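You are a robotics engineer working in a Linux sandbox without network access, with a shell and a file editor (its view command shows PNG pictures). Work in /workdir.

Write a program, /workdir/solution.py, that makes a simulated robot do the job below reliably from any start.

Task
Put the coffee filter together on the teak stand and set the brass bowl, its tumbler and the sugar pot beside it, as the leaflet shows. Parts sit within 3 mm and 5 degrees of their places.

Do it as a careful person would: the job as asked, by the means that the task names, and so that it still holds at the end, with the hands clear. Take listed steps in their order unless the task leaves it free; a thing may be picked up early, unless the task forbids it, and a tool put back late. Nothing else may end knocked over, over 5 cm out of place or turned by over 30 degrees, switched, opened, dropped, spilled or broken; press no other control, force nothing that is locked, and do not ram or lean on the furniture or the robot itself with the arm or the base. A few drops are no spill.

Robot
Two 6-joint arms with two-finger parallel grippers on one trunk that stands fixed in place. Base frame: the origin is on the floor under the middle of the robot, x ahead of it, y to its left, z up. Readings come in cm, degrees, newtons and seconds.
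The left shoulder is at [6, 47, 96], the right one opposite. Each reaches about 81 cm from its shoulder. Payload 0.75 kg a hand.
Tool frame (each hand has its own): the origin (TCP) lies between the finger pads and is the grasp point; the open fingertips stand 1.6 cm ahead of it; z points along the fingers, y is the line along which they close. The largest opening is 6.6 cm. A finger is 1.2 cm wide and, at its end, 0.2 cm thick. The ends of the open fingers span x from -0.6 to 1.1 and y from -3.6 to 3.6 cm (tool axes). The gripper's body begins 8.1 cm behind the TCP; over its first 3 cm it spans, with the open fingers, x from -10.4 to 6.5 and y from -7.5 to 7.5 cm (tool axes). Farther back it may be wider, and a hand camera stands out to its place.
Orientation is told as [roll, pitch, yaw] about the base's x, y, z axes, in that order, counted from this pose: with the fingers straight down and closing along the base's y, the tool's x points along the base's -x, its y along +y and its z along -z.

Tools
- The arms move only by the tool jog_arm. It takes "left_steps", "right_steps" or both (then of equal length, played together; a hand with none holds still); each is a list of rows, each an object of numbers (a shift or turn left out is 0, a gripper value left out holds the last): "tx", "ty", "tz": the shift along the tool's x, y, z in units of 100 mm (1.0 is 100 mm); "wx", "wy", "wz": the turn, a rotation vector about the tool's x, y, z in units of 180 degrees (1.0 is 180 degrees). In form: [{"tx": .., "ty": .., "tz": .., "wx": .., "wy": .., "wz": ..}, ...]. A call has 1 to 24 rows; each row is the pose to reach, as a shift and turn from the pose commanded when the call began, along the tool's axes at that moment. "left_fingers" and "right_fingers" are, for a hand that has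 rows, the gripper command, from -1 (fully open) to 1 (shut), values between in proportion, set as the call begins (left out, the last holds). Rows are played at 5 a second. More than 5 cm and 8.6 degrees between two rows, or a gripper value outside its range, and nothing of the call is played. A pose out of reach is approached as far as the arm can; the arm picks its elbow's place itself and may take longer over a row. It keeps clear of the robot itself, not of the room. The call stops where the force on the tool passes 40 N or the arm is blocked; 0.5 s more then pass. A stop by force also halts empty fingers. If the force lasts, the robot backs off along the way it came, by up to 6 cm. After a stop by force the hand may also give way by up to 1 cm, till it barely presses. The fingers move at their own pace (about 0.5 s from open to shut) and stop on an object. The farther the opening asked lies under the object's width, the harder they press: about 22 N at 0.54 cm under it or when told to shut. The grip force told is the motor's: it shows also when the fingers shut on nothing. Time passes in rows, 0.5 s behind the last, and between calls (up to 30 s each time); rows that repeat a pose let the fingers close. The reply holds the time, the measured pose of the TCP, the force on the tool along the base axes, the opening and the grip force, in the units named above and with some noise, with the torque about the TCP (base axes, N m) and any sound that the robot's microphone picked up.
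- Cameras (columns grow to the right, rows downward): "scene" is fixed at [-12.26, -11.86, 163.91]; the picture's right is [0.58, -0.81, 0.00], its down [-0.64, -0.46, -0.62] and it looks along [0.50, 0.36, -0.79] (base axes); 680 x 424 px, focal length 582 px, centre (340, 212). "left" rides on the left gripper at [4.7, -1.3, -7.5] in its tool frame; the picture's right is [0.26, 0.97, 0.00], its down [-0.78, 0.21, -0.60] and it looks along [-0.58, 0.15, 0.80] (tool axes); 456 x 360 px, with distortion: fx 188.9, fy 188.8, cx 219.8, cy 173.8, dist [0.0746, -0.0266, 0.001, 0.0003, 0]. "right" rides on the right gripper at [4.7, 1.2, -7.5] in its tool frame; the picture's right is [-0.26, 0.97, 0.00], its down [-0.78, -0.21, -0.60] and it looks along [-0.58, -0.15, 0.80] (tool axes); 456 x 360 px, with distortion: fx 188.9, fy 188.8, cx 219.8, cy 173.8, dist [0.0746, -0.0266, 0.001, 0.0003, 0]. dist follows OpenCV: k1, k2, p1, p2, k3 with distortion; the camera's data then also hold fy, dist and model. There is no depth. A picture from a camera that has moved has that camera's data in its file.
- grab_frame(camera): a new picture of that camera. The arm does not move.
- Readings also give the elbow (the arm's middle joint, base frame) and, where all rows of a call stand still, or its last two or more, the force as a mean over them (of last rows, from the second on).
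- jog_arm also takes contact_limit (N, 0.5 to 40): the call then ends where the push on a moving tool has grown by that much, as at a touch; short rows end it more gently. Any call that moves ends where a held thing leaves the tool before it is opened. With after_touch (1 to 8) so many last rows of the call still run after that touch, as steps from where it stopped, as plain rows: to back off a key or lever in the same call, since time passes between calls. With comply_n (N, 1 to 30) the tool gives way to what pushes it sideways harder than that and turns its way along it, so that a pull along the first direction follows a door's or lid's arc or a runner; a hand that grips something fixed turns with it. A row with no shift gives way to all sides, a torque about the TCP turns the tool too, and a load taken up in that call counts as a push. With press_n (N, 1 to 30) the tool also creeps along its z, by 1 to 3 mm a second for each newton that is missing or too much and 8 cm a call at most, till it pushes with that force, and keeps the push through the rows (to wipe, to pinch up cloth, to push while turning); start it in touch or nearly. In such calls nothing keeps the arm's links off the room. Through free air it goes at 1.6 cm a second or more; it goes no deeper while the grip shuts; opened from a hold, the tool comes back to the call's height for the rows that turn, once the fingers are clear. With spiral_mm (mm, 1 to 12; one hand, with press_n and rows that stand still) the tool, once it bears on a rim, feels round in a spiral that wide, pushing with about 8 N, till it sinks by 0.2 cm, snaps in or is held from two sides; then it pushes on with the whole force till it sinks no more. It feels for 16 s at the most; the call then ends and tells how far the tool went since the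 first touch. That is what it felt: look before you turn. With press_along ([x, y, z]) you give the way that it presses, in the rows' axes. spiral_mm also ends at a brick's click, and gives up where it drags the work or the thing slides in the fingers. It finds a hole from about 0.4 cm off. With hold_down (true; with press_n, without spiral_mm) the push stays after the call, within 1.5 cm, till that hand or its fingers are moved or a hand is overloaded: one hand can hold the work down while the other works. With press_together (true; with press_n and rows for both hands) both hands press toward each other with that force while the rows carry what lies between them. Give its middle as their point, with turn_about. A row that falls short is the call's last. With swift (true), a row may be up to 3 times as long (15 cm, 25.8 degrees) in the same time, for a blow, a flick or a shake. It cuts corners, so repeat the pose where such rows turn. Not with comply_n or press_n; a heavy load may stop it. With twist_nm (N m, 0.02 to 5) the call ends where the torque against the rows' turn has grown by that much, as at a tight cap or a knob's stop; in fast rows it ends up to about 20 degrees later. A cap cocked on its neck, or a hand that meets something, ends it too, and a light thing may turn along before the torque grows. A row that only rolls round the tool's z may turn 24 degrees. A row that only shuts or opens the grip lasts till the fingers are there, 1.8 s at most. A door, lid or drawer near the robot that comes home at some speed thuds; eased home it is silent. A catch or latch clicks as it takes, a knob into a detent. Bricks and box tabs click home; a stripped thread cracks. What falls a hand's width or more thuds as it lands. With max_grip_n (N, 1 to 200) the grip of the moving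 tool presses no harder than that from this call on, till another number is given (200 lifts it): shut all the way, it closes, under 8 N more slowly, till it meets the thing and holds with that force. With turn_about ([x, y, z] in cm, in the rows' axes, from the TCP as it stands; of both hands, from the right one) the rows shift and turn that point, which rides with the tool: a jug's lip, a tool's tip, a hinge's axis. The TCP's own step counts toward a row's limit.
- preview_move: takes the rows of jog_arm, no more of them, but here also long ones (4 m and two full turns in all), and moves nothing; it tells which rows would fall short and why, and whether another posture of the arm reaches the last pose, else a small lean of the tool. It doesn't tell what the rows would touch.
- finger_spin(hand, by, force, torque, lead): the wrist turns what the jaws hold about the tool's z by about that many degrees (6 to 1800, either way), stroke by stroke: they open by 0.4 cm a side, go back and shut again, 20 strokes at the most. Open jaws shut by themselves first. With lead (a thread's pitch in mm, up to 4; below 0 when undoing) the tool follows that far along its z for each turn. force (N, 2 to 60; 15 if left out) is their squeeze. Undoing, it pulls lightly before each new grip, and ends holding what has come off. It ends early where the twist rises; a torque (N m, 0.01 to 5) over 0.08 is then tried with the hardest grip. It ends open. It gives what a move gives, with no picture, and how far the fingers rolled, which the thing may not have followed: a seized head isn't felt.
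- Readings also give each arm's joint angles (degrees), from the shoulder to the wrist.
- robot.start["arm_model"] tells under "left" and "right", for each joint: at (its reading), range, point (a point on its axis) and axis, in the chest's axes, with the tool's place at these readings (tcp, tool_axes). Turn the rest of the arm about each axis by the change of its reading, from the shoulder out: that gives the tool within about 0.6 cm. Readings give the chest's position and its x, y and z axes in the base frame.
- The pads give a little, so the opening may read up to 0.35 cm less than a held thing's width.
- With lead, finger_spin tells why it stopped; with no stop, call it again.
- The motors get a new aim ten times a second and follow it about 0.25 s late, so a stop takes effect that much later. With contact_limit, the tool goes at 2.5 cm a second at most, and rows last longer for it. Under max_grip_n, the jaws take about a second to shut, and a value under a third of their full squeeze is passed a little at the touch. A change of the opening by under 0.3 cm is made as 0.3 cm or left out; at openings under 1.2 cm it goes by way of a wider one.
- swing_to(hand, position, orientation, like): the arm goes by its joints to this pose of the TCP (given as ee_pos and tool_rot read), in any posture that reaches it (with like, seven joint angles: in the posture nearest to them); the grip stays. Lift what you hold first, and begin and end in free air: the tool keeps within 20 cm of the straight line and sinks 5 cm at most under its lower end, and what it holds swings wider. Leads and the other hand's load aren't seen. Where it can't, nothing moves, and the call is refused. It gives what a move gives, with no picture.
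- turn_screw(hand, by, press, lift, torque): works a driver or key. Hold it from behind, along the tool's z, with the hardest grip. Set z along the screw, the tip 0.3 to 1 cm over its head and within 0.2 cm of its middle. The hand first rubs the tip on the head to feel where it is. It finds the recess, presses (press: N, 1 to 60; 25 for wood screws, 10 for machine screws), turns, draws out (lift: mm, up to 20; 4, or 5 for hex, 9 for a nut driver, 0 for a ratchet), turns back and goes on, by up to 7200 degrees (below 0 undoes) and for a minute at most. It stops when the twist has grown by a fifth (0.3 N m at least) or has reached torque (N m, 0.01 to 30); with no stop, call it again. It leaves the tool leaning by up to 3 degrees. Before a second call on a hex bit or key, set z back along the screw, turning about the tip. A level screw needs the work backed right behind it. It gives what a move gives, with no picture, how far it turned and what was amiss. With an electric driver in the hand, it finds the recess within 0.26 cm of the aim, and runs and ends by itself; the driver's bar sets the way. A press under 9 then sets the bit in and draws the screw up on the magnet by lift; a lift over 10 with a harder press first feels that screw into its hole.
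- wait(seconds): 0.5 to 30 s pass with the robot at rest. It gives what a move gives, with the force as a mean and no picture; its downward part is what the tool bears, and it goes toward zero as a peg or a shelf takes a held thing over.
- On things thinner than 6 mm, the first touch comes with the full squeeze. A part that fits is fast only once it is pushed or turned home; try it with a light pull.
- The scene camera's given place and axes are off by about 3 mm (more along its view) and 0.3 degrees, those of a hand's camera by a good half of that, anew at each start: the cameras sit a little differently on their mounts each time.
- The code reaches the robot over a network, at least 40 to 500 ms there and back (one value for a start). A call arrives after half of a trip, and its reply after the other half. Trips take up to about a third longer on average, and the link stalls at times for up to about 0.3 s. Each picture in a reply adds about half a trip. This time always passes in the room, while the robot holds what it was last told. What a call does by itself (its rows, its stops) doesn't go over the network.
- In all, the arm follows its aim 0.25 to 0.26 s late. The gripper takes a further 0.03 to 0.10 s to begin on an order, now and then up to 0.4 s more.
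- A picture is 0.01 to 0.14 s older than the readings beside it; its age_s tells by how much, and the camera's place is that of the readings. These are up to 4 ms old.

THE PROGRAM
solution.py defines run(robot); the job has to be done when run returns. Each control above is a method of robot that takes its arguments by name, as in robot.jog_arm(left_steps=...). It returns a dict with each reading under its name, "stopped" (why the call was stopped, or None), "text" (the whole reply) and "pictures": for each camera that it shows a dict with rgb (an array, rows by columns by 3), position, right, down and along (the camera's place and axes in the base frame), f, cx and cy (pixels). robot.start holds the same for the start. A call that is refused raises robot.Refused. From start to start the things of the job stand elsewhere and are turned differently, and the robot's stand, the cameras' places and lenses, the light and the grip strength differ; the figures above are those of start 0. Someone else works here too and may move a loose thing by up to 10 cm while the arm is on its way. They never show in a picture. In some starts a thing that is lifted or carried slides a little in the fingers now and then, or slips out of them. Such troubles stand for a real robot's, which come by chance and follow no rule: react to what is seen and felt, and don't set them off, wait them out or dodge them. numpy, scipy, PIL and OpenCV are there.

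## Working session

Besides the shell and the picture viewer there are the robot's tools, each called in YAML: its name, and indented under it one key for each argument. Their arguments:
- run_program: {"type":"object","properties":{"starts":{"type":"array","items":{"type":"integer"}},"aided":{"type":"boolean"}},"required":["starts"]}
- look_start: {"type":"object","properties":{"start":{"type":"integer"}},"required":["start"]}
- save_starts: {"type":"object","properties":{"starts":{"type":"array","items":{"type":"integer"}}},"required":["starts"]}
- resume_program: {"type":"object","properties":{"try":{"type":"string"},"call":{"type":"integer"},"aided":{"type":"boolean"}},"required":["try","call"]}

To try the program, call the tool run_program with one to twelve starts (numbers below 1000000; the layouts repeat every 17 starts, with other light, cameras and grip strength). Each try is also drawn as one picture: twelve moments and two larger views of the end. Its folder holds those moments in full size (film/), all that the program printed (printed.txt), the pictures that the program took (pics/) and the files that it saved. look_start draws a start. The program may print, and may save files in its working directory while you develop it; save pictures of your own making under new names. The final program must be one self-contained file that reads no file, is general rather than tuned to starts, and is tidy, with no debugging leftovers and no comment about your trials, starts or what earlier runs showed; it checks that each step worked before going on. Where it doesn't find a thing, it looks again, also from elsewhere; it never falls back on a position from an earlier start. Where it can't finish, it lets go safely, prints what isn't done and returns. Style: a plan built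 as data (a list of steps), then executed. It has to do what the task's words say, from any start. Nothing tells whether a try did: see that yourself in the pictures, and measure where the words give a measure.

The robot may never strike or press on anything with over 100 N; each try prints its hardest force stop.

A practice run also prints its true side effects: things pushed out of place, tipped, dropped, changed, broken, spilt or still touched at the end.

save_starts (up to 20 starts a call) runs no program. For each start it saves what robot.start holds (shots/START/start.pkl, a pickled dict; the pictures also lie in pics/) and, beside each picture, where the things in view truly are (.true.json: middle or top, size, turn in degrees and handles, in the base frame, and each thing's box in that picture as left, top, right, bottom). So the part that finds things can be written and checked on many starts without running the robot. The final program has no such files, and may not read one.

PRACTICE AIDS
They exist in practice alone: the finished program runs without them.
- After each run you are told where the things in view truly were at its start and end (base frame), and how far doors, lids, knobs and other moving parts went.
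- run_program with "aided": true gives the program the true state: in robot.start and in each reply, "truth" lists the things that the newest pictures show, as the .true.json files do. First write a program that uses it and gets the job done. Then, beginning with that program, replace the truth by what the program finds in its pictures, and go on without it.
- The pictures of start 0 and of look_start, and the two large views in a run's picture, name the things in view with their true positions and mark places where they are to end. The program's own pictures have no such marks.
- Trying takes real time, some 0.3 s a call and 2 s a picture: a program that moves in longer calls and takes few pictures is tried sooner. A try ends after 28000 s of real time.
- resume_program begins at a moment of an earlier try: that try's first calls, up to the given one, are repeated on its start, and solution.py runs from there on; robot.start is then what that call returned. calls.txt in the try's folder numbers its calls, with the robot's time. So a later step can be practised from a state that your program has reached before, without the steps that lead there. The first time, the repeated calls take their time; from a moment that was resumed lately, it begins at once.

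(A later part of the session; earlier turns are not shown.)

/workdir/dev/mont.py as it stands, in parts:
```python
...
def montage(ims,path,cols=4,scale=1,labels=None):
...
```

```bash
cd /workdir; ls -la . dev runs; cat dev/base.py; cat dev/vis0.py
```

```text
.:
total 36
drwxr-xr-x  7 agent agent 4096 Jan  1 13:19 .
drwxr-xr-x 22 root  root  4096 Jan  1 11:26 ..
drwxr-xr-x  2 agent agent 4096 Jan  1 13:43 dev
drwxr-xr-x  2 agent agent 4096 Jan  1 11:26 pics
drwxr-xr-x 11 agent agent 4096 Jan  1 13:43 runs
drwxr-xr-x 19 agent agent 4096 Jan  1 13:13 shots
-rw-r--r--  1 agent agent 4759 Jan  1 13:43 solution.py
drwxr-xr-x  3 agent agent 4096 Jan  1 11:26 start0

dev:
total 384
drwxr-xr-x 2 agent agent   4096 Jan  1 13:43 .
drwxr-xr-x 7 agent agent   4096 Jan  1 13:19 ..
-rw-r--r-- 1 agent agent   1123 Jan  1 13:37 a5.py
-rw-r--r-- 1 agent agent   1102 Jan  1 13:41 a6.py
-rw-r--r-- 1 agent agent   3530 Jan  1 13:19 base.py
-rw-r--r-- 1 agent agent   1753 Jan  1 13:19 e1.py
-rw-r--r-- 1 agent agent    577 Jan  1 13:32 e2.py
-rw-r--r-- 1 agent agent    743 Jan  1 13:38 e3.py
-rw-r--r-- 1 agent agent   1229 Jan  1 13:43 e4.py
-rw-r--r-- 1 agent agent   1874 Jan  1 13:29 f1.py
-rw-r--r-- 1 agent agent   3686 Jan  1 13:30 f2.py
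-rw-r--r-- 1 agent agent 328549 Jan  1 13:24 mask0.pkl
-rw-r--r-- 1 agent agent    620 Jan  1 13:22 mont.py
-rw-r--r-- 1 agent agent   2282 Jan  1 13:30 poses4.pkl
-rw-r--r-- 1 agent agent   4074 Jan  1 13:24 vis0.py
-rw-r--r-- 1 agent agent   1270 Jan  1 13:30 z1.py

runs:
total 44
drwxr-xr-x 11 agent agent 4096 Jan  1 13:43 .
drwxr-xr-x  7 agent agent 4096 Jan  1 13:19 ..
drwxr-xr-x  3 agent agent 4096 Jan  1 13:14 002_start1
drwxr-xr-x  4 agent agent 4096 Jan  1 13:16 003_start0
drwxr-xr-x  4 agent agent 4096 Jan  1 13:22 004_start0
drwxr-xr-x  4 agent agent 4096 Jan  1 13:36 005_start0
drwxr-xr-x  4 agent agent 4096 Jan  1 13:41 006_start0
drwxr-xr-x  4 agent agent 4096 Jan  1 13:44 007_start11
drwxr-xr-x  4 agent agent 4096 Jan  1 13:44 007_start14
drwxr-xr-x  4 agent agent 4096 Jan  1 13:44 007_start4
drwxr-xr-x  4 agent agent 4096 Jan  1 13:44 007_start8
import numpy as np, pickle, time
from scipy.spatial.transform import Rotation as Rot
R0=np.diag([-1.,1,-1])
def pose(p,rpy):
    T=np.eye(4); T[:3,:3]=Rot.from_euler('xyz',rpy,degrees=True).as_matrix()@R0; T[:3,3]=p; return T
def rpy_of(T): return Rot.from_matrix(T[:3,:3]@R0).as_euler('xyz',degrees=True)
def inv(T):
    I=np.eye(4); I[:3,:3]=T[:3,:3].T; I[:3,3]=-T[:3,:3].T@T[:3,3]; return I
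J=[0,1,3,4,5,6]
class Kin:
    def __init__(s,start,side):
        m=start['arm_model'][side]; c=np.array(start['chest position'])
        s.at=np.array(m['at'])[J]; s.pt=np.array(m['point'])[J]+c; s.ax=np.array(m['axis'])[J]; s.ax/=np.linalg.norm(s.ax,axis=1)[:,None]
        s.range=np.array(m['range'])[J]
        s.T0=np.eye(4); s.T0[:3,:3]=Rot.from_matrix(np.array(m['tool_axes']).T).as_matrix(); s.T0[:3,3]=np.array(m['tcp'])+c
    def fk(s,q,jac=False):
        T=np.eye(4); P=[];A=[]
        for p,a,d in zip(s.pt,s.ax,np.radians(q-s.at)):
            P.append(T[:3,:3]@p+T[:3,3]); A.append(T[:3,:3]@a)
            S=np.eye(4); S[:3,:3]=Rot.from_rotvec(a*d).as_matrix(); S[:3,3]=p-S[:3,:3]@p; T=T@S
        T=T@s.T0
        if not jac: return T
        P=np.array(P);A=np.array(A)
        return T,np.vstack([np.cross(A,T[:3,3]-P).T,A.T]),P
    def ik(s,T,q):
        q=np.array(q,float)
        for i in range(60):
            F,Jm,_=s.fk(q,True)
            e=np.r_[T[:3,3]-F[:3,3],20*Rot.from_matrix(T[:3,:3]@F[:3,:3].T).as_rotvec()]
            if np.abs(e).max()<1e-4: break
            Jm=Jm*np.array([1,1,1,20,20,20])[:,None]
            d=np.degrees(np.linalg.solve(Jm.T@Jm+0.01*np.eye(6),Jm.T@e))
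            q+=d*min(1,20/np.abs(d).max())
        return q
class Arm:
    def __init__(s,robot,side,log):
        s.r=robot;s.side=side;s.log=log; s.last=robot.start; s.cmd=s.read(); s.kin=Kin(robot.start,side)
    def read(s): return pose(s.last[s.side+'_ee_pos'],s.last[s.side+'_tool_rot'])
    def q(s): return np.array(s.last[s.side+'_joint angles'])[J]
    def rec(s,kind,r):
        s.last=r; s.log.append(dict(kind=kind,side=s.side,cmd=s.cmd.copy(),r={k:v for k,v in r.items()}))
        if r['stopped']: print('STOPPED',r['text'])
        return r
    def swing(s,T):
        r=s.r.swing_to(hand=s.side,position=list(map(float,T[:3,3])),orientation=list(map(float,rpy_of(T))),like=list(s.last[s.side+'_joint angles']))
        s.cmd=T.copy(); return s.rec('swing',r)
    def line(s,T,step=3.,deg=6.,hold=1,fingers=None,**kw):
        D=inv(s.cmd)@T; w=Rot.from_matrix(D[:3,:3]).as_rotvec()
        n=max(1,int(np.ceil(max(np.linalg.norm(D[:3,3])/step,np.degrees(np.linalg.norm(w))/deg))))
        if n+hold>24:
            M=np.eye(4); M[:3,3]=D[:3,3]/2; M[:3,:3]=Rot.from_rotvec(w/2).as_matrix()
            s.line(s.cmd@M,step,deg,0,fingers,**kw); return s.line(T,step,deg,hold,fingers,**kw)
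        rows=[dict(zip(['tx','ty','tz','wx','wy','wz'],map(float,np.r_[D[:3,3]/10,w/np.pi]*min(1,(i+1)/n)))) for i in range(n+hold)]
        a={s.side+'_steps':rows}; a.update(kw)
        if fingers is not None: a[s.side+'_fingers']=fingers
        r=s.r.jog_arm(**a); s.cmd=T.copy(); return s.rec('line',r)
    def wait(s,t): return s.rec('wait',s.r.wait(seconds=t))
    def look(s,cam=None):
        r=s.r.grab_frame(camera=cam or s.side); p=r['pictures'][cam or s.side]
        s.log.append(dict(kind='pic',side=s.side,cam=cam or s.side,pic=p,cmd=s.cmd.copy(),truth=r.get('truth'),r=s.last)); return p
def truth(r):
    t=r['truth']
    t=t['things'] if isinstance(t,dict) else t
    return {x['name']:x for x in t}
import numpy as np, cv2
from scipy.spatial.transform import Rotation as Rot
from scipy.ndimage import map_coordinates
def camT(p):
    T=np.eye(4); T[:3,:3]=Rot.from_matrix(np.array([p['right'],p['down'],p['along']]).T).as_matrix(); T[:3,3]=p['position']; return T
def proj(p,T,X):
    c=(X-T[:3,3])@T[:3,:3]; z=np.maximum(c[:,2],1e-3); x=c[:,0]/z; y=c[:,1]/z
    r2=np.minimum(x*x+y*y,3.2); k1,k2,p1,p2,k3=p.get('dist',np.zeros(5))
    g=1+k1*r2+k2*r2**2
    return np.c_[p['cx']+p['f']*(x*g+2*p1*x*y+p2*(r2+2*x*x)), p['cy']+p.get('fy',p['f'])*(y*g+p1*(r2+2*y*y)+2*p2*x*y)]
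def circ(c,r,n=60):
    a=np.linspace(0,2*np.pi,n,endpoint=False); return np.c_[c[0]+r*np.cos(a),c[1]+r*np.sin(a),np.full(n,c[2])]
def seg(a,b,n=30): return np.linspace(a,b,n)
def draw(p,T,curves,s=3,gamma=0.7):
    im=cv2.resize(((p['rgb']/255.)**gamma*255).astype('uint8'),None,fx=s,fy=s,interpolation=cv2.INTER_CUBIC)
    for X in curves:
        for u in proj(p,T,X):
            if np.abs(u).max()<2000: cv2.circle(im,tuple(((u+0.5)*s-0.5).round().astype(int)),1,(0,255,0),-1)
    return im
def exp6(d):
    T=np.eye(4); T[:3,:3]=Rot.from_rotvec(d[3:6]).as_matrix(); T[:3,3]=d[:3]; return T
def log6(T): return np.r_[T[:3,3],Rot.from_matrix(T[:3,:3]).as_rotvec()]
def feat(rgb):
    return cv2.GaussianBlur(np.sqrt(rgb.astype('float32')+4),(0,0),0.6)
def profiles(F,uv,n,R,step=0.5):
    s=np.arange(-R-0.75,R+0.76,step); t=np.c_[-n[:,1],n[:,0]]
    acc=0
    for k in (-1.2,0,1.2):
        P=(uv+k*t)[:,None,:]+s[None,:,None]*n[:,None,:]
        acc=acc+cv2.remap(F,P[...,0].astype('float32'),P[...,1].astype('float32'),cv2.INTER_CUBIC,borderMode=cv2.BORDER_REPLICATE)
    g=(acc[:,3:]-acc[:,:-3])/3/1.5
    return s[:-3]+0.75,g
rng=np.random.default_rng(0)
def fit(F,mask,model,x0,sig,R0=30,verbose=False):
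    """model(x)->uv,uv2,polarity,valid"""
    x=x0.copy(); cov=np.diag(sig**2); P0=np.linalg.inv(cov)
    def lin(x):
        uv,uv2,pol,ok=model(x); t=uv2-uv; t/=np.linalg.norm(t,axis=1)[:,None]+1e-9; n=np.c_[t[:,1],-t[:,0]]
        h,w=mask.shape; ok=ok&(uv[:,0]>2)&(uv[:,0]<w-3)&(uv[:,1]>2)&(uv[:,1]<h-3)
        ok[ok]=mask[uv[ok,1].round().astype(int),uv[ok,0].round().astype(int)]
        Jm=np.array([((model(x+np.eye(len(x))[k]*1e-4)[0]-uv)*n).sum(1)/1e-4 for k in range(len(x))]).T
        return uv[ok],n[ok],Jm[ok],pol[ok],ok
    def strength(uv,n,pol,R):
        s,g=profiles(F,uv,n,R); m=np.linalg.norm(g,axis=2)
        m=np.where(pol[:,None]*g[...,1]<0,0,m)
        P=uv[:,None,:]+s[None,:,None]*n[:,None,:]
        m*=cv2.remap(mask.astype('uint8'),P[...,0].astype('float32'),P[...,1].astype('float32'),cv2.INTER_NEAREST)
        return s,m
    for R in ([R0,10] if R0>10 else [R0] if R0>3 else []):
        uv,n,Jm,pol,ok=lin(x); s,m=strength(uv,n,pol,R); m=m/(m+0.5)
        mu=np.zeros(len(x)); C=cov*(R/R0)**2
        from scipy.ndimage import gaussian_filter1d
        for it in range(8):
            spread=np.sqrt(np.median(((Jm@C)*Jm).sum(1)))
            mm=gaussian_filter1d(m,max(0.5,spread*0.5),axis=1)
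            Dl=mu+rng.standard_normal((2000,len(x)))@np.linalg.cholesky(C+1e-14*np.eye(len(x))).T
            k=np.clip(((Dl@Jm.T-s[0])*2).round().astype(int),0,len(s)-1)
            sc=mm[np.arange(len(uv))[None],k].sum(1)-0.1*(((x+Dl-x0)@P0)*(x+Dl-x0)).sum(1)
            b=Dl[np.argsort(-sc)[:60]]; mu=b.mean(0); C=np.cov(b.T)*1.3
        x=x+mu
    for R in [2.5,2,1.5,1.5]:
        uv,n,Jm,pol,ok=lin(x); s,m=strength(uv,n,pol,R+0.5)
        k=np.clip((m*np.exp(-0.5*(s/R)**2)).argmax(1),1,len(s)-2); i=np.arange(len(k))
        for _ in range(2): k=np.clip(k+(m[i,k+1]>m[i,k])-1*(m[i,k-1]>m[i,k]),1,len(s)-2)
        a,b,c=m[i,k-1],m[i,k],m[i,k+1]; pk=(b>=a)&(b>=c)&(b>0.15)
        off=s[k]+0.25*(a-c)/np.minimum(a-2*b+c,-1e-6); off=np.where(pk,off,9); w0=pk*b/(b+0.4)
        d=np.zeros(len(x))
        for _ in range(5):
            r=off-Jm@d; w=w0*np.clip(1-(r/R)**2,0,1)**2/0.5**2
            H=Jm.T@(w[:,None]*Jm)+P0; d=np.linalg.solve(H,Jm.T@(w*off)-P0@(x-x0))
        x=x+d
    r=off-Jm@d
    return x,H,dict(uv=uv,n=n,r=r,w=w,ok=ok,J=Jm)
```

```bash
cd /workdir; cat dev/e4.py; cat dev/mont.py; cat dev/f2.py | head -150; ls runs/007_start4 runs/007_start4/pics; cat shots/4/pics/000_scene.true.json | head -80
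```

```text
def run(robot):
    log=[]
    try:
        L=Arm(robot,'left',log); R=Arm(robot,'right',log)
        for A,sg in ((R,-1),(L,1)):
            A.last=log[-1]['r'] if log else A.last
            p=A.read()[:3,3]; sh=np.array([6,47*sg]); d=p[:2]-sh; az=np.degrees(np.arctan2(d[1],d[0]))
            A.line(pose([*(sh+d/np.linalg.norm(d)*22),110],[0,0,az*0.5]))
            A.line(pose([25,42*sg,110],[0,0,0]))
        L.look('scene')
        tr=truth(robot.start); S=np.array(tr['teak coffee stand']['centre']); S[2]=0
        for A,sg in ((L,1),(R,-1)):
            A.last=log[-1]['r']
            A.line(pose([24,28*sg,110],[0,0,0]))
            A.line(pose([30,15*sg,106],[0,5,0]),hold=2); A.look()
            for f in (-0.5,0.2,1):
                A.line(A.cmd,fingers=f,hold=4); A.look()
            if sg>0: A.line(pose([S[0]-13,S[1]+10,99],[0,10,0]),hold=2)
            else: A.line(pose([S[0]-17,S[1]-22,97],[0,0,0]),hold=2)
            A.look()
            A.line(pose([24,28*sg,110],[0,0,0])); A.line(pose([25,42*sg,110],[0,0,0]))
        for e in log:
            if 'reach' in e['r']['text']: print(e['r']['text'].split('\n')[-4:])
    finally:
        pickle.dump(dict(log=log,start=robot.start),open('log.pkl','wb'))
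import sys,pickle,numpy as np,cv2
sys.path.insert(0,'/workdir/dev')
def montage(ims,path,cols=4,scale=1,labels=None):
    ims=[cv2.resize(i,None,fx=scale,fy=scale,interpolation=cv2.INTER_CUBIC) if scale!=1 else i.copy() for i in ims]
    h=max(i.shape[0] for i in ims);w=max(i.shape[1] for i in ims)
    W=np.zeros((h*((len(ims)+cols-1)//cols),w*cols,3),np.uint8)
    for k,i in enumerate(ims):
        i=np.ascontiguousarray(i)
        if labels: cv2.putText(i,str(labels[k]),(4,16),0,0.5,(0,255,255),1)
        W[h*(k//cols):h*(k//cols)+i.shape[0],w*(k%cols):w*(k%cols)+i.shape[1]]=i
    cv2.imwrite(path,W[...,::-1])
import sys; sys.path.insert(0,'/workdir/dev')
from base import *; from mont import *; from vis0 import *
np.set_printoptions(precision=3,suppress=True,linewidth=200)
D=pickle.load(open('/workdir/runs/004_start0/log.pkl','rb'))
M=pickle.load(open('/workdir/dev/mask0.pkl','rb'))
out=pickle.load(open('/workdir/dev/poses4.pkl','rb'))
S=np.array([50.5,17.3,77.8])
names=['r0','r1','r2','lower','upper','plunger','tumbler','bowl','sugar']
g0=np.array([[50.5,26.8,77.8,3.05],[50.5,17.3,77.8,3.55],[50.5,7.8,77.8,2.75],[49.4,37.9,82,2.9],[37.2,35.2,83.,2.9],[38.7,25.5,76.2,2.45],[36.7,10.1,83.4,3.2],[50.3,-3.6,80,4.4],[36.8,-.6,80.2,2.6]])
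def curves(g):
    g=g.reshape(-1,4)
    C=[(seg(S+[a,b,0],S+[c,d,0],n),1) for a,b,c,d,n in [(-5,-14,5,-14,25),(5,-14,5,14,60),(5,14,-5,14,25),(-5,14,-5,-14,60)]]
    C+=[(circ(c[:3],c[3],80),p) for c,p in zip(g,[-1,-1,-1,1,1,1,1,1,1])]
    X=np.vstack([c[:-1] for c,p in C]); X2=np.vstack([c[1:] for c,p in C]); pol=np.concatenate([np.full(len(c)-1,p) for c,p in C]); idx=np.concatenate([np.full(len(c)-1,k) for k,(c,p) in enumerate(C)])
    return X,X2,pol,idx
g=g0.ravel().copy()
sg=np.tile([0.05,0.05,0.2,0.2],9); sg[:12]=np.tile([.02,.3,.001,.2],3)
for it in range(5):
    Hs=np.diag(1/sg**2); bs=(g0.ravel()-g)/sg**2
    for i in out:
        e=D['log'][i]; p=e['pic']; s=e['side']; W=pose(e['r'][s+'_ee_pos'],e['r'][s+'_tool_rot']); C0=camT(p); Mt=inv(W)@C0
        X,X2,pol,idx=curves(g)
        def model(x):
            T=W@exp6(x)@Mt; c=(X-T[:3,3])@T[:3,:3]
            return proj(p,T,X),proj(p,T,X2),pol,c[:,2]>0.55*np.linalg.norm(c,axis=1)
        x,H,inf=fit(feat(p['rgb']),M[s],model,out[i],np.array([.5,.5,.5,.04,.04,.05]),0); out[i]=x
        T=W@exp6(x)@Mt; ok=inf['ok']; u0=proj(p,T,X[ok])
        Jg=np.array([((proj(p,T,curves(g+np.eye(len(g))[k]*1e-4)[0][ok])-u0)*inf['n']).sum(1)/1e-4 for k in range(len(g))]).T
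        w=inf['w'];Jx=inf['J']; A=Jg.T@(w[:,None]*Jx); Hi=np.linalg.inv(H)
        Hs+=Jg.T@(w[:,None]*Jg)-A@Hi@A.T; bs+=Jg.T@(w*inf['r'])-A@Hi@(Jx.T@(w*inf['r']))
        if it==4: print(i,x[:3],np.degrees(x[3:]),'inl',(np.abs(inf['r'])<.7).mean().round(2),'rms',np.sqrt((w*inf['r']**2).sum()/w.sum()).round(2),'sd',np.sqrt(np.diag(Hi))*[1,1,1,57,57,57])
    g+=np.linalg.solve(Hs,bs)
for n,r in zip(names,g.reshape(-1,4)): print(n,r)
pickle.dump(out,open('/workdir/dev/poses4.pkl','wb'))
K=Kin(D['start'],'left'); A=[];b=[];ids=[]
for i in out:
    e=D['log'][i]
    if e['side']!='left': continue
    W=pose(e['r']['left_ee_pos'],e['r']['left_tool_rot']); q=np.array(e['r']['left_joint angles'])[J]
    T,Jm,P=K.fk(q,True); Jt=np.vstack([T[:3,:3].T@Jm[:3],T[:3,:3].T@Jm[3:]])
    tau=-np.array([ (np.cross(Jm[3:,k],sum(m*(c-P[k]) for m,c,j in [(0.8,(P[1]+P[2])/2,1),(0.6,(P[2]+P[4])/2,2),(0.3,P[4],3),(0.8,T[:3,3]-11*T[:3,2]-1.8*T[:3,0],5)] if j>=k)))[2] for k in range(6)])/10
    Bw=np.block([[T[:3,:3].T,-T[:3,:3].T@np.cross(np.eye(3),T[:3,3]-P[1])],[np.zeros((3,3)),T[:3,:3].T]])
    A.append(np.hstack([Jt,np.eye(6),Jt*tau,Bw])); b.append(out[i]); ids.append(i)
A=np.array(A);b=np.array(b); wt=np.array([20,20,20,400,400,400.])
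for nm,pr in [('offsets+mount',np.r_[[.1]*6,[.3]*3,[.005]*3,[1e-6]*6,[1e-6]*6]),('+flex',np.r_[[.1]*6,[.3]*3,[.005]*3,[.02]*6,[1e-6]*6]),('+base',np.r_[[.1]*6,[.3]*3,[.005]*3,[.02]*6,[2]*3,[1e-6]*3]),('all',np.r_[[.1]*6,[1]*3,[.1]*3,[.02]*6,[2]*3,[.1]*3])]:
    AA=(A*wt[None,:,None]).reshape(-1,A.shape[2]); bb=(b*wt).ravel()
    th=np.linalg.solve(AA.T@AA+np.diag(1/pr**2),AA.T@bb); r=b-A@th
    print(nm,'off',np.degrees(th[:6]),'mount',th[6:9],np.degrees(th[9:12]),'flex',np.degrees(th[12:18]),'base',th[18:21],np.degrees(th[21:])); print('  res',r.std(0)*[1,1,1,57,57,57])
runs/007_start4:
calls.txt
film
film.png
log.pkl
pics
printed.txt
solution.py

runs/007_start4/pics:
000_left.json
000_left.png
000_right.json
000_right.png
000_scene.json
000_scene.png
006_scene.json
006_scene.png
009_left.json
009_left.png
012_left.json
012_left.png
014_left.json
014_left.png
016_left.json
016_left.png
019_left.json
019_left.png
025_right.json
025_right.png
027_right.json
027_right.png
030_right.json
030_right.png
032_right.json
032_right.png
034_right.json
034_right.png
{"time_s": 0.0, "things": [{"name": "empty lower pot", "centre": [45.0, 21.9, 79.0], "size": [5.8, 5.8, 6.0], "yaw": -83.0, "tilt": 0, "foot_top_z": [76.0, 82.0], "box": [318, 173, 348, 215]}, {"name": "upper coffee pot", "centre": [30.2, 22.6, 79.6], "size": [5.8, 5.8, 7.2], "yaw": -13.0, "tilt": 0, "foot_top_z": [76.0, 83.2], "box": [255, 198, 289, 246]}, {"name": "coffee plunger", "centre": [29.7, 12.5, 78.0], "size": [4.9, 4.9, 4.0], "yaw": 10.0, "tilt": 0, "foot_top_z": [76.0, 79.9], "box": [295, 246, 323, 274]}, {"name": "filter lid", "centre": [33.2, 1.2, 77.3], "size": [6.4, 6.3, 2.7], "yaw": -85.0, "tilt": 0, "foot_top_z": [76.0, 78.7], "box": [351, 270, 389, 301]}, {"name": "brass bowl", "centre": [45.0, -17.7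, 78.0], "size": [8.8, 8.8, 4.0], "yaw": -90.0, "tilt": 0, "foot_top_z": [76.0, 80.0], "box": [481, 272, 539, 324]}, {"name": "brass tumbler", "centre": [33.6, -8.1, 79.7], "size": [6.4, 6.4, 7.4], "yaw": -96.0, "tilt": 0, "foot_top_z": [76.0, 83.4], "box": [397, 267, 439, 324]}, {"name": "sugar pot", "centre": [32.6, -18.4, 78.1], "size": [5.2, 5.2, 4.2], "yaw": -46.0, "tilt": 0, "foot_top_z": [76.0, 80.2], "box": [446, 323, 486, 368]}, {"name": "tomato ketchup bottle flip lid", "centre": [57.5, 5.0, 96.0], "handles": [[59.7, 4.7, 95.7]], "moves": "turns", "axis": [-0.14, -0.99, 0.0], "pivot": [55.5, 5.3, 95.7], "now": -0.0, "shut_open": [0.0, 150.0]}, {"name": "teak coffee stand", "centre": [45.5, 2.3, 76.9], "size": [28.0, 10.0, 1.8], "yaw": -90.0, "tilt": 0, "foot_top_z": [76.0, 77.8], "box": [337, 199, 494, 304]}, {"name": "tomato ketchup bottle", "centre": [57.5, 5.0, 85.8], "size": [8.2, 5.2, 19.5], "yaw": 82.0, "tilt": 0, "foot_top_z": [76.0, 95.5], "box": [421, 134, 465, 227]}, {"name": "cucumber round", "centre": [35.8, -29.3, 77.5], "size": [4.1, 4.1, 0.7], "yaw": 52.0, "tilt": 0, "foot_top_z": [77.2, 77.9], "box": [528, 365, 559, 392]}, {"name": "dial", "centre": [56.0, 18.0, 80.8], "moves": "turns", "axis": [0.0, 0.0, -1.0], "pivot": [56.0, 18.0, 79.9], "now": 0.0, "shut_open": [0.0, 355.0], "box": [370, 161, 394, 186]}, {"name": "kitchen timer", "centre": [56.0, 18.0, 77.7], "size": [6.2, 6.2, 3.4], "yaw": 90.0, "tilt": 0, "foot_top_z": [76.0, 79.4], "box": [370, 179, 400, 200]}, {"name": "cucumber round", "centre": [35.8, -36.8, 77.5], "size": [4.1, 4.1, 0.7], "yaw": 115.0, "tilt": 0, "foot_top_z": [77.2, 77.9], "box": [578, 397, 612, 424]}, {"name": "tomato round", "centre": [43.2, -33.0, 77.6], "size": [4.3, 4.5, 0.8], "yaw": 134.0, "tilt": 0, "foot_top_z":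 [77.2, 78.0], "box": [577, 350, 610, 378]}, {"name": "leaflet", "centre": [39.6, 48.7, 89.3], "size": [42.0, 19.3, 26.5], "yaw": -89.0, "tilt": 0, "foot_top_z": [76.0, 102.5], "box": [141, 17, 319, 224]}]}
```

```bash
cd /workdir; cat > dev/m7.py <<'EOF'
import sys; sys.path.insert(0,'/workdir/dev')
from mont import *
for s in (4,8,11,14):
    D=pickle.load(open(f'/workdir/runs/007_start{s}/log.pkl','rb'))
    P=[e for e in D['log'] if e['kind']=='pic']
    ims=[cv2.resize(P[0]['pic']['rgb'],(456,284))]+[e['pic']['rgb'] for e in P[1:]]
    montage(ims,f'/workdir/pics/m7_{s}.png',cols=4,labels=[e['cam']+' %.1f'%e['r'][e['side']+'_opening'] for e in P])
EOF
python dev/m7.py
```

```text
(no output)
```

View /workdir/pics/m7_4.png

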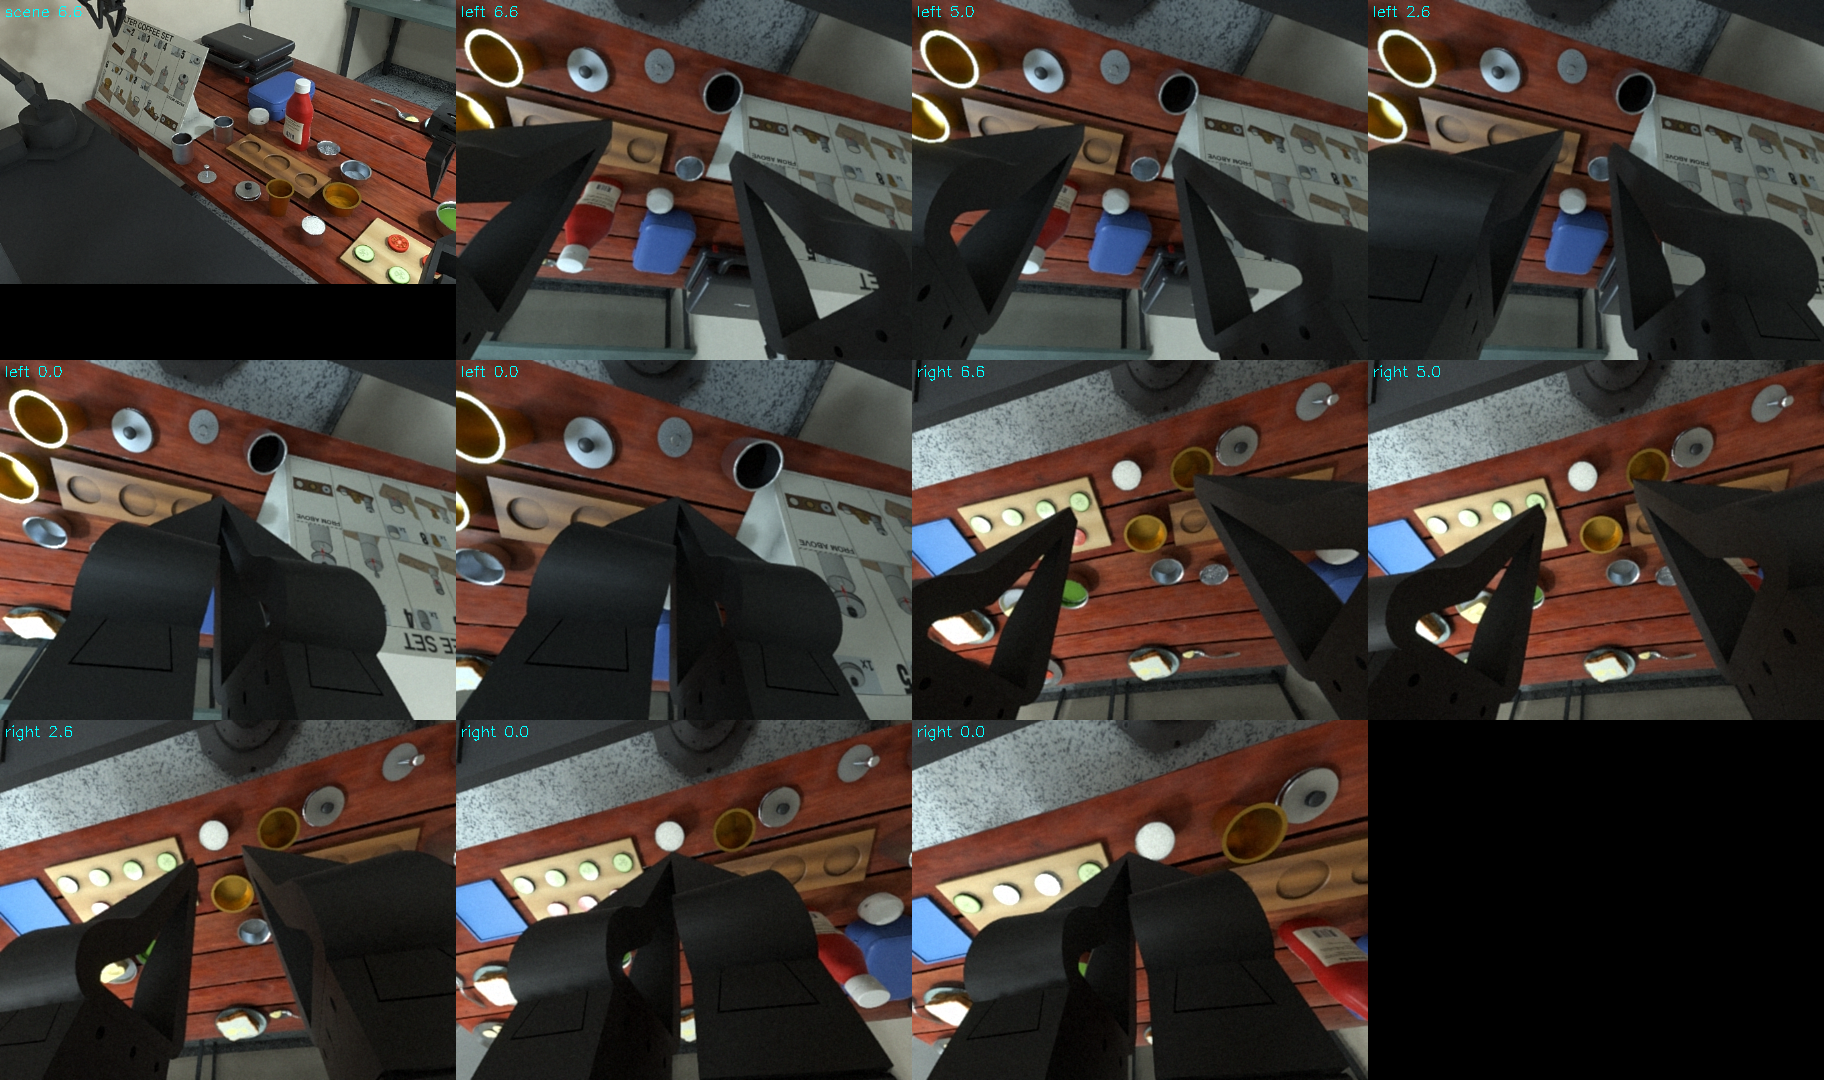

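View /workdir/pics/m7_11.png

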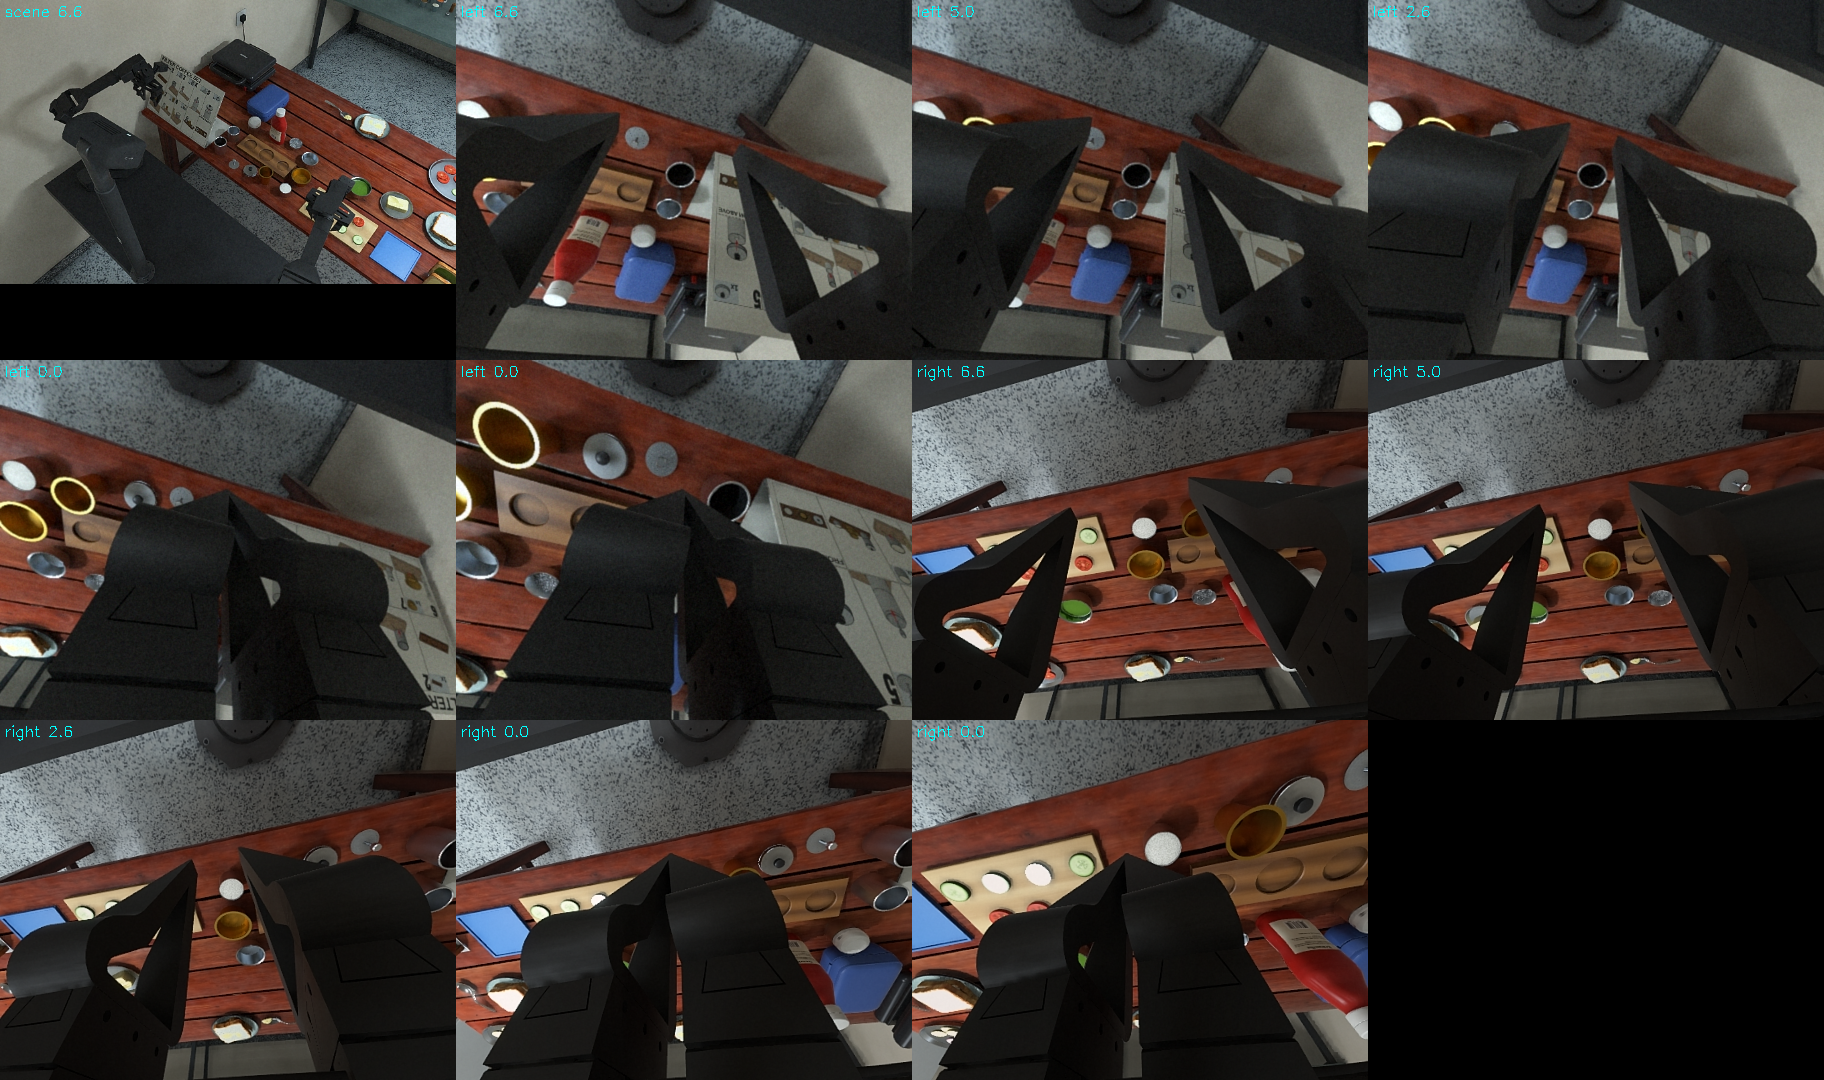

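```bash
cd /workdir; cat > dev/m8.py <<'EOF'
import sys; sys.path.insert(0,'/workdir/dev')
from mont import *
D=pickle.load(open(f'/workdir/runs/007_start4/log.pkl','rb'))
P=[e for e in D['log'] if e['kind']=='pic']
ims=[]
for k in (1,3,6,8):
    im=cv2.resize(((P[k]['pic']['rgb']/255.)**0.45*255).astype('uint8'),None,fx=2,fy=2,interpolation=cv2.INTER_CUBIC)
    for x in range(0,456,50):
        for y in range(100,360,50):
            cv2.drawMarker(im,(2*x,2*y),(0,255,0),cv2.MARKER_CROSS,6)
    ims.append(im[200:])
    print(P[k]['r'][P[k]['side']+'_opening'])
montage(ims,'/workdir/pics/m8.png',cols=2)
print(P[1]['r']['text']); print({k:v for k,v in P[1]['pic'].items() if k!='rgb'})
print(D['start']['arm_model']['left'])
EOF
python dev/m8.py
```

```text
6.6
2.61
6.6
2.61
clock: 12.6
left_ee_pos: [30.16, 15.32, 105.99]
left_tool_rot: [-0.1, 4.9, 0.1]
left_contact_force: [-6.3, 9.3, -5.5]
left_mean force: [-6.08, 9.17, -5.82]
left_wrist_torque: [-0.03, -0.17, -0.09]
left_opening: 6.6
left_grip_force: 0.0
left_joint angles: [50.8, 9.6, 0.0, 77.8, 3.9, 95.6, 51.1]
left_elbow: [12.91, 38.59, 124.6]
right_ee_pos: [24.78, -42.04, 110.03]
right_tool_rot: [0.8, 0.0, 0.1]
right_contact_force: [-4.3, 1.2, -2.7]
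right_mean force: [-3.61, 0.5, -2.66]
right_wrist_torque: [-0.08, 0.1, -0.16]
right_opening: 6.6
right_grip_force: 0.0
right_joint angles: [14.1, -30.7, 0.0, 110.8, 0.8, 99.8, 14.1]
right_elbow: [-3.92, -49.49, 124.8]
left joints allow a turn about the tool's z of: [220.0, -120.0]
chest position: [-0.01, -0.01, 96.0]
chest axes: [[1.0, 0.0, 0.0], [0.0, 1.0, 0.0], [0.0, 0.0, 1.0]]
{'position': array([ 26.07,  13.94, 113.94]), 'right': array([-0.2578,  0.9659,  0.0216]), 'down': array([0.8227, 0.2077, 0.5291]), 'along': array([ 0.5067,  0.1541, -0.8482]), 'f': 188.9, 'cx': 219.8, 'cy': 173.8, 'fy': 188.8, 'dist': array([ 0.0746, -0.0266,  0.001 ,  0.0003,  0.    ]), 'model': 'radial', 'age_s': 0.013}
{'at': [50.61, 10.33, 0.0, 75.66, 0.03, 95.31, 50.4], 'range': [[-175.0, 175.0], [-104.0, 70.0], [0.0, 0.0], [2.0, 178.0], [-175.0, 175.0], [-105.0, 126.0], [-175.0, 175.0]], 'point': [[6.0, 47.0, -4.8], [6.0, 47.0, 0.0], [6.0, 47.0, 0.0], [13.13, 38.32, 28.45], [25.79, 22.9, 29.85], [32.12, 15.19, 30.55], [31.97, 15.37, 20.07]], 'axis': [[0.0, 0.0, -1.0], [0.7728, 0.6346, 0.0], [0.0, 0.0, 0.0], [0.7728, 0.6346, 0.0], [-0.6331, 0.7709, -0.07], [0.7728, 0.6346, -0.0005], [0.0147, -0.0172, 0.9997]], 'slides': [False, False, False, False, False, False, False], 'tcp': [31.84, 15.53, 10.58], 'tool_axes': [[-0.9999, 0.0028, 0.014], [0.003, 0.9998, 0.0172], [-0.0139, 0.0172, -0.9998]]}
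```

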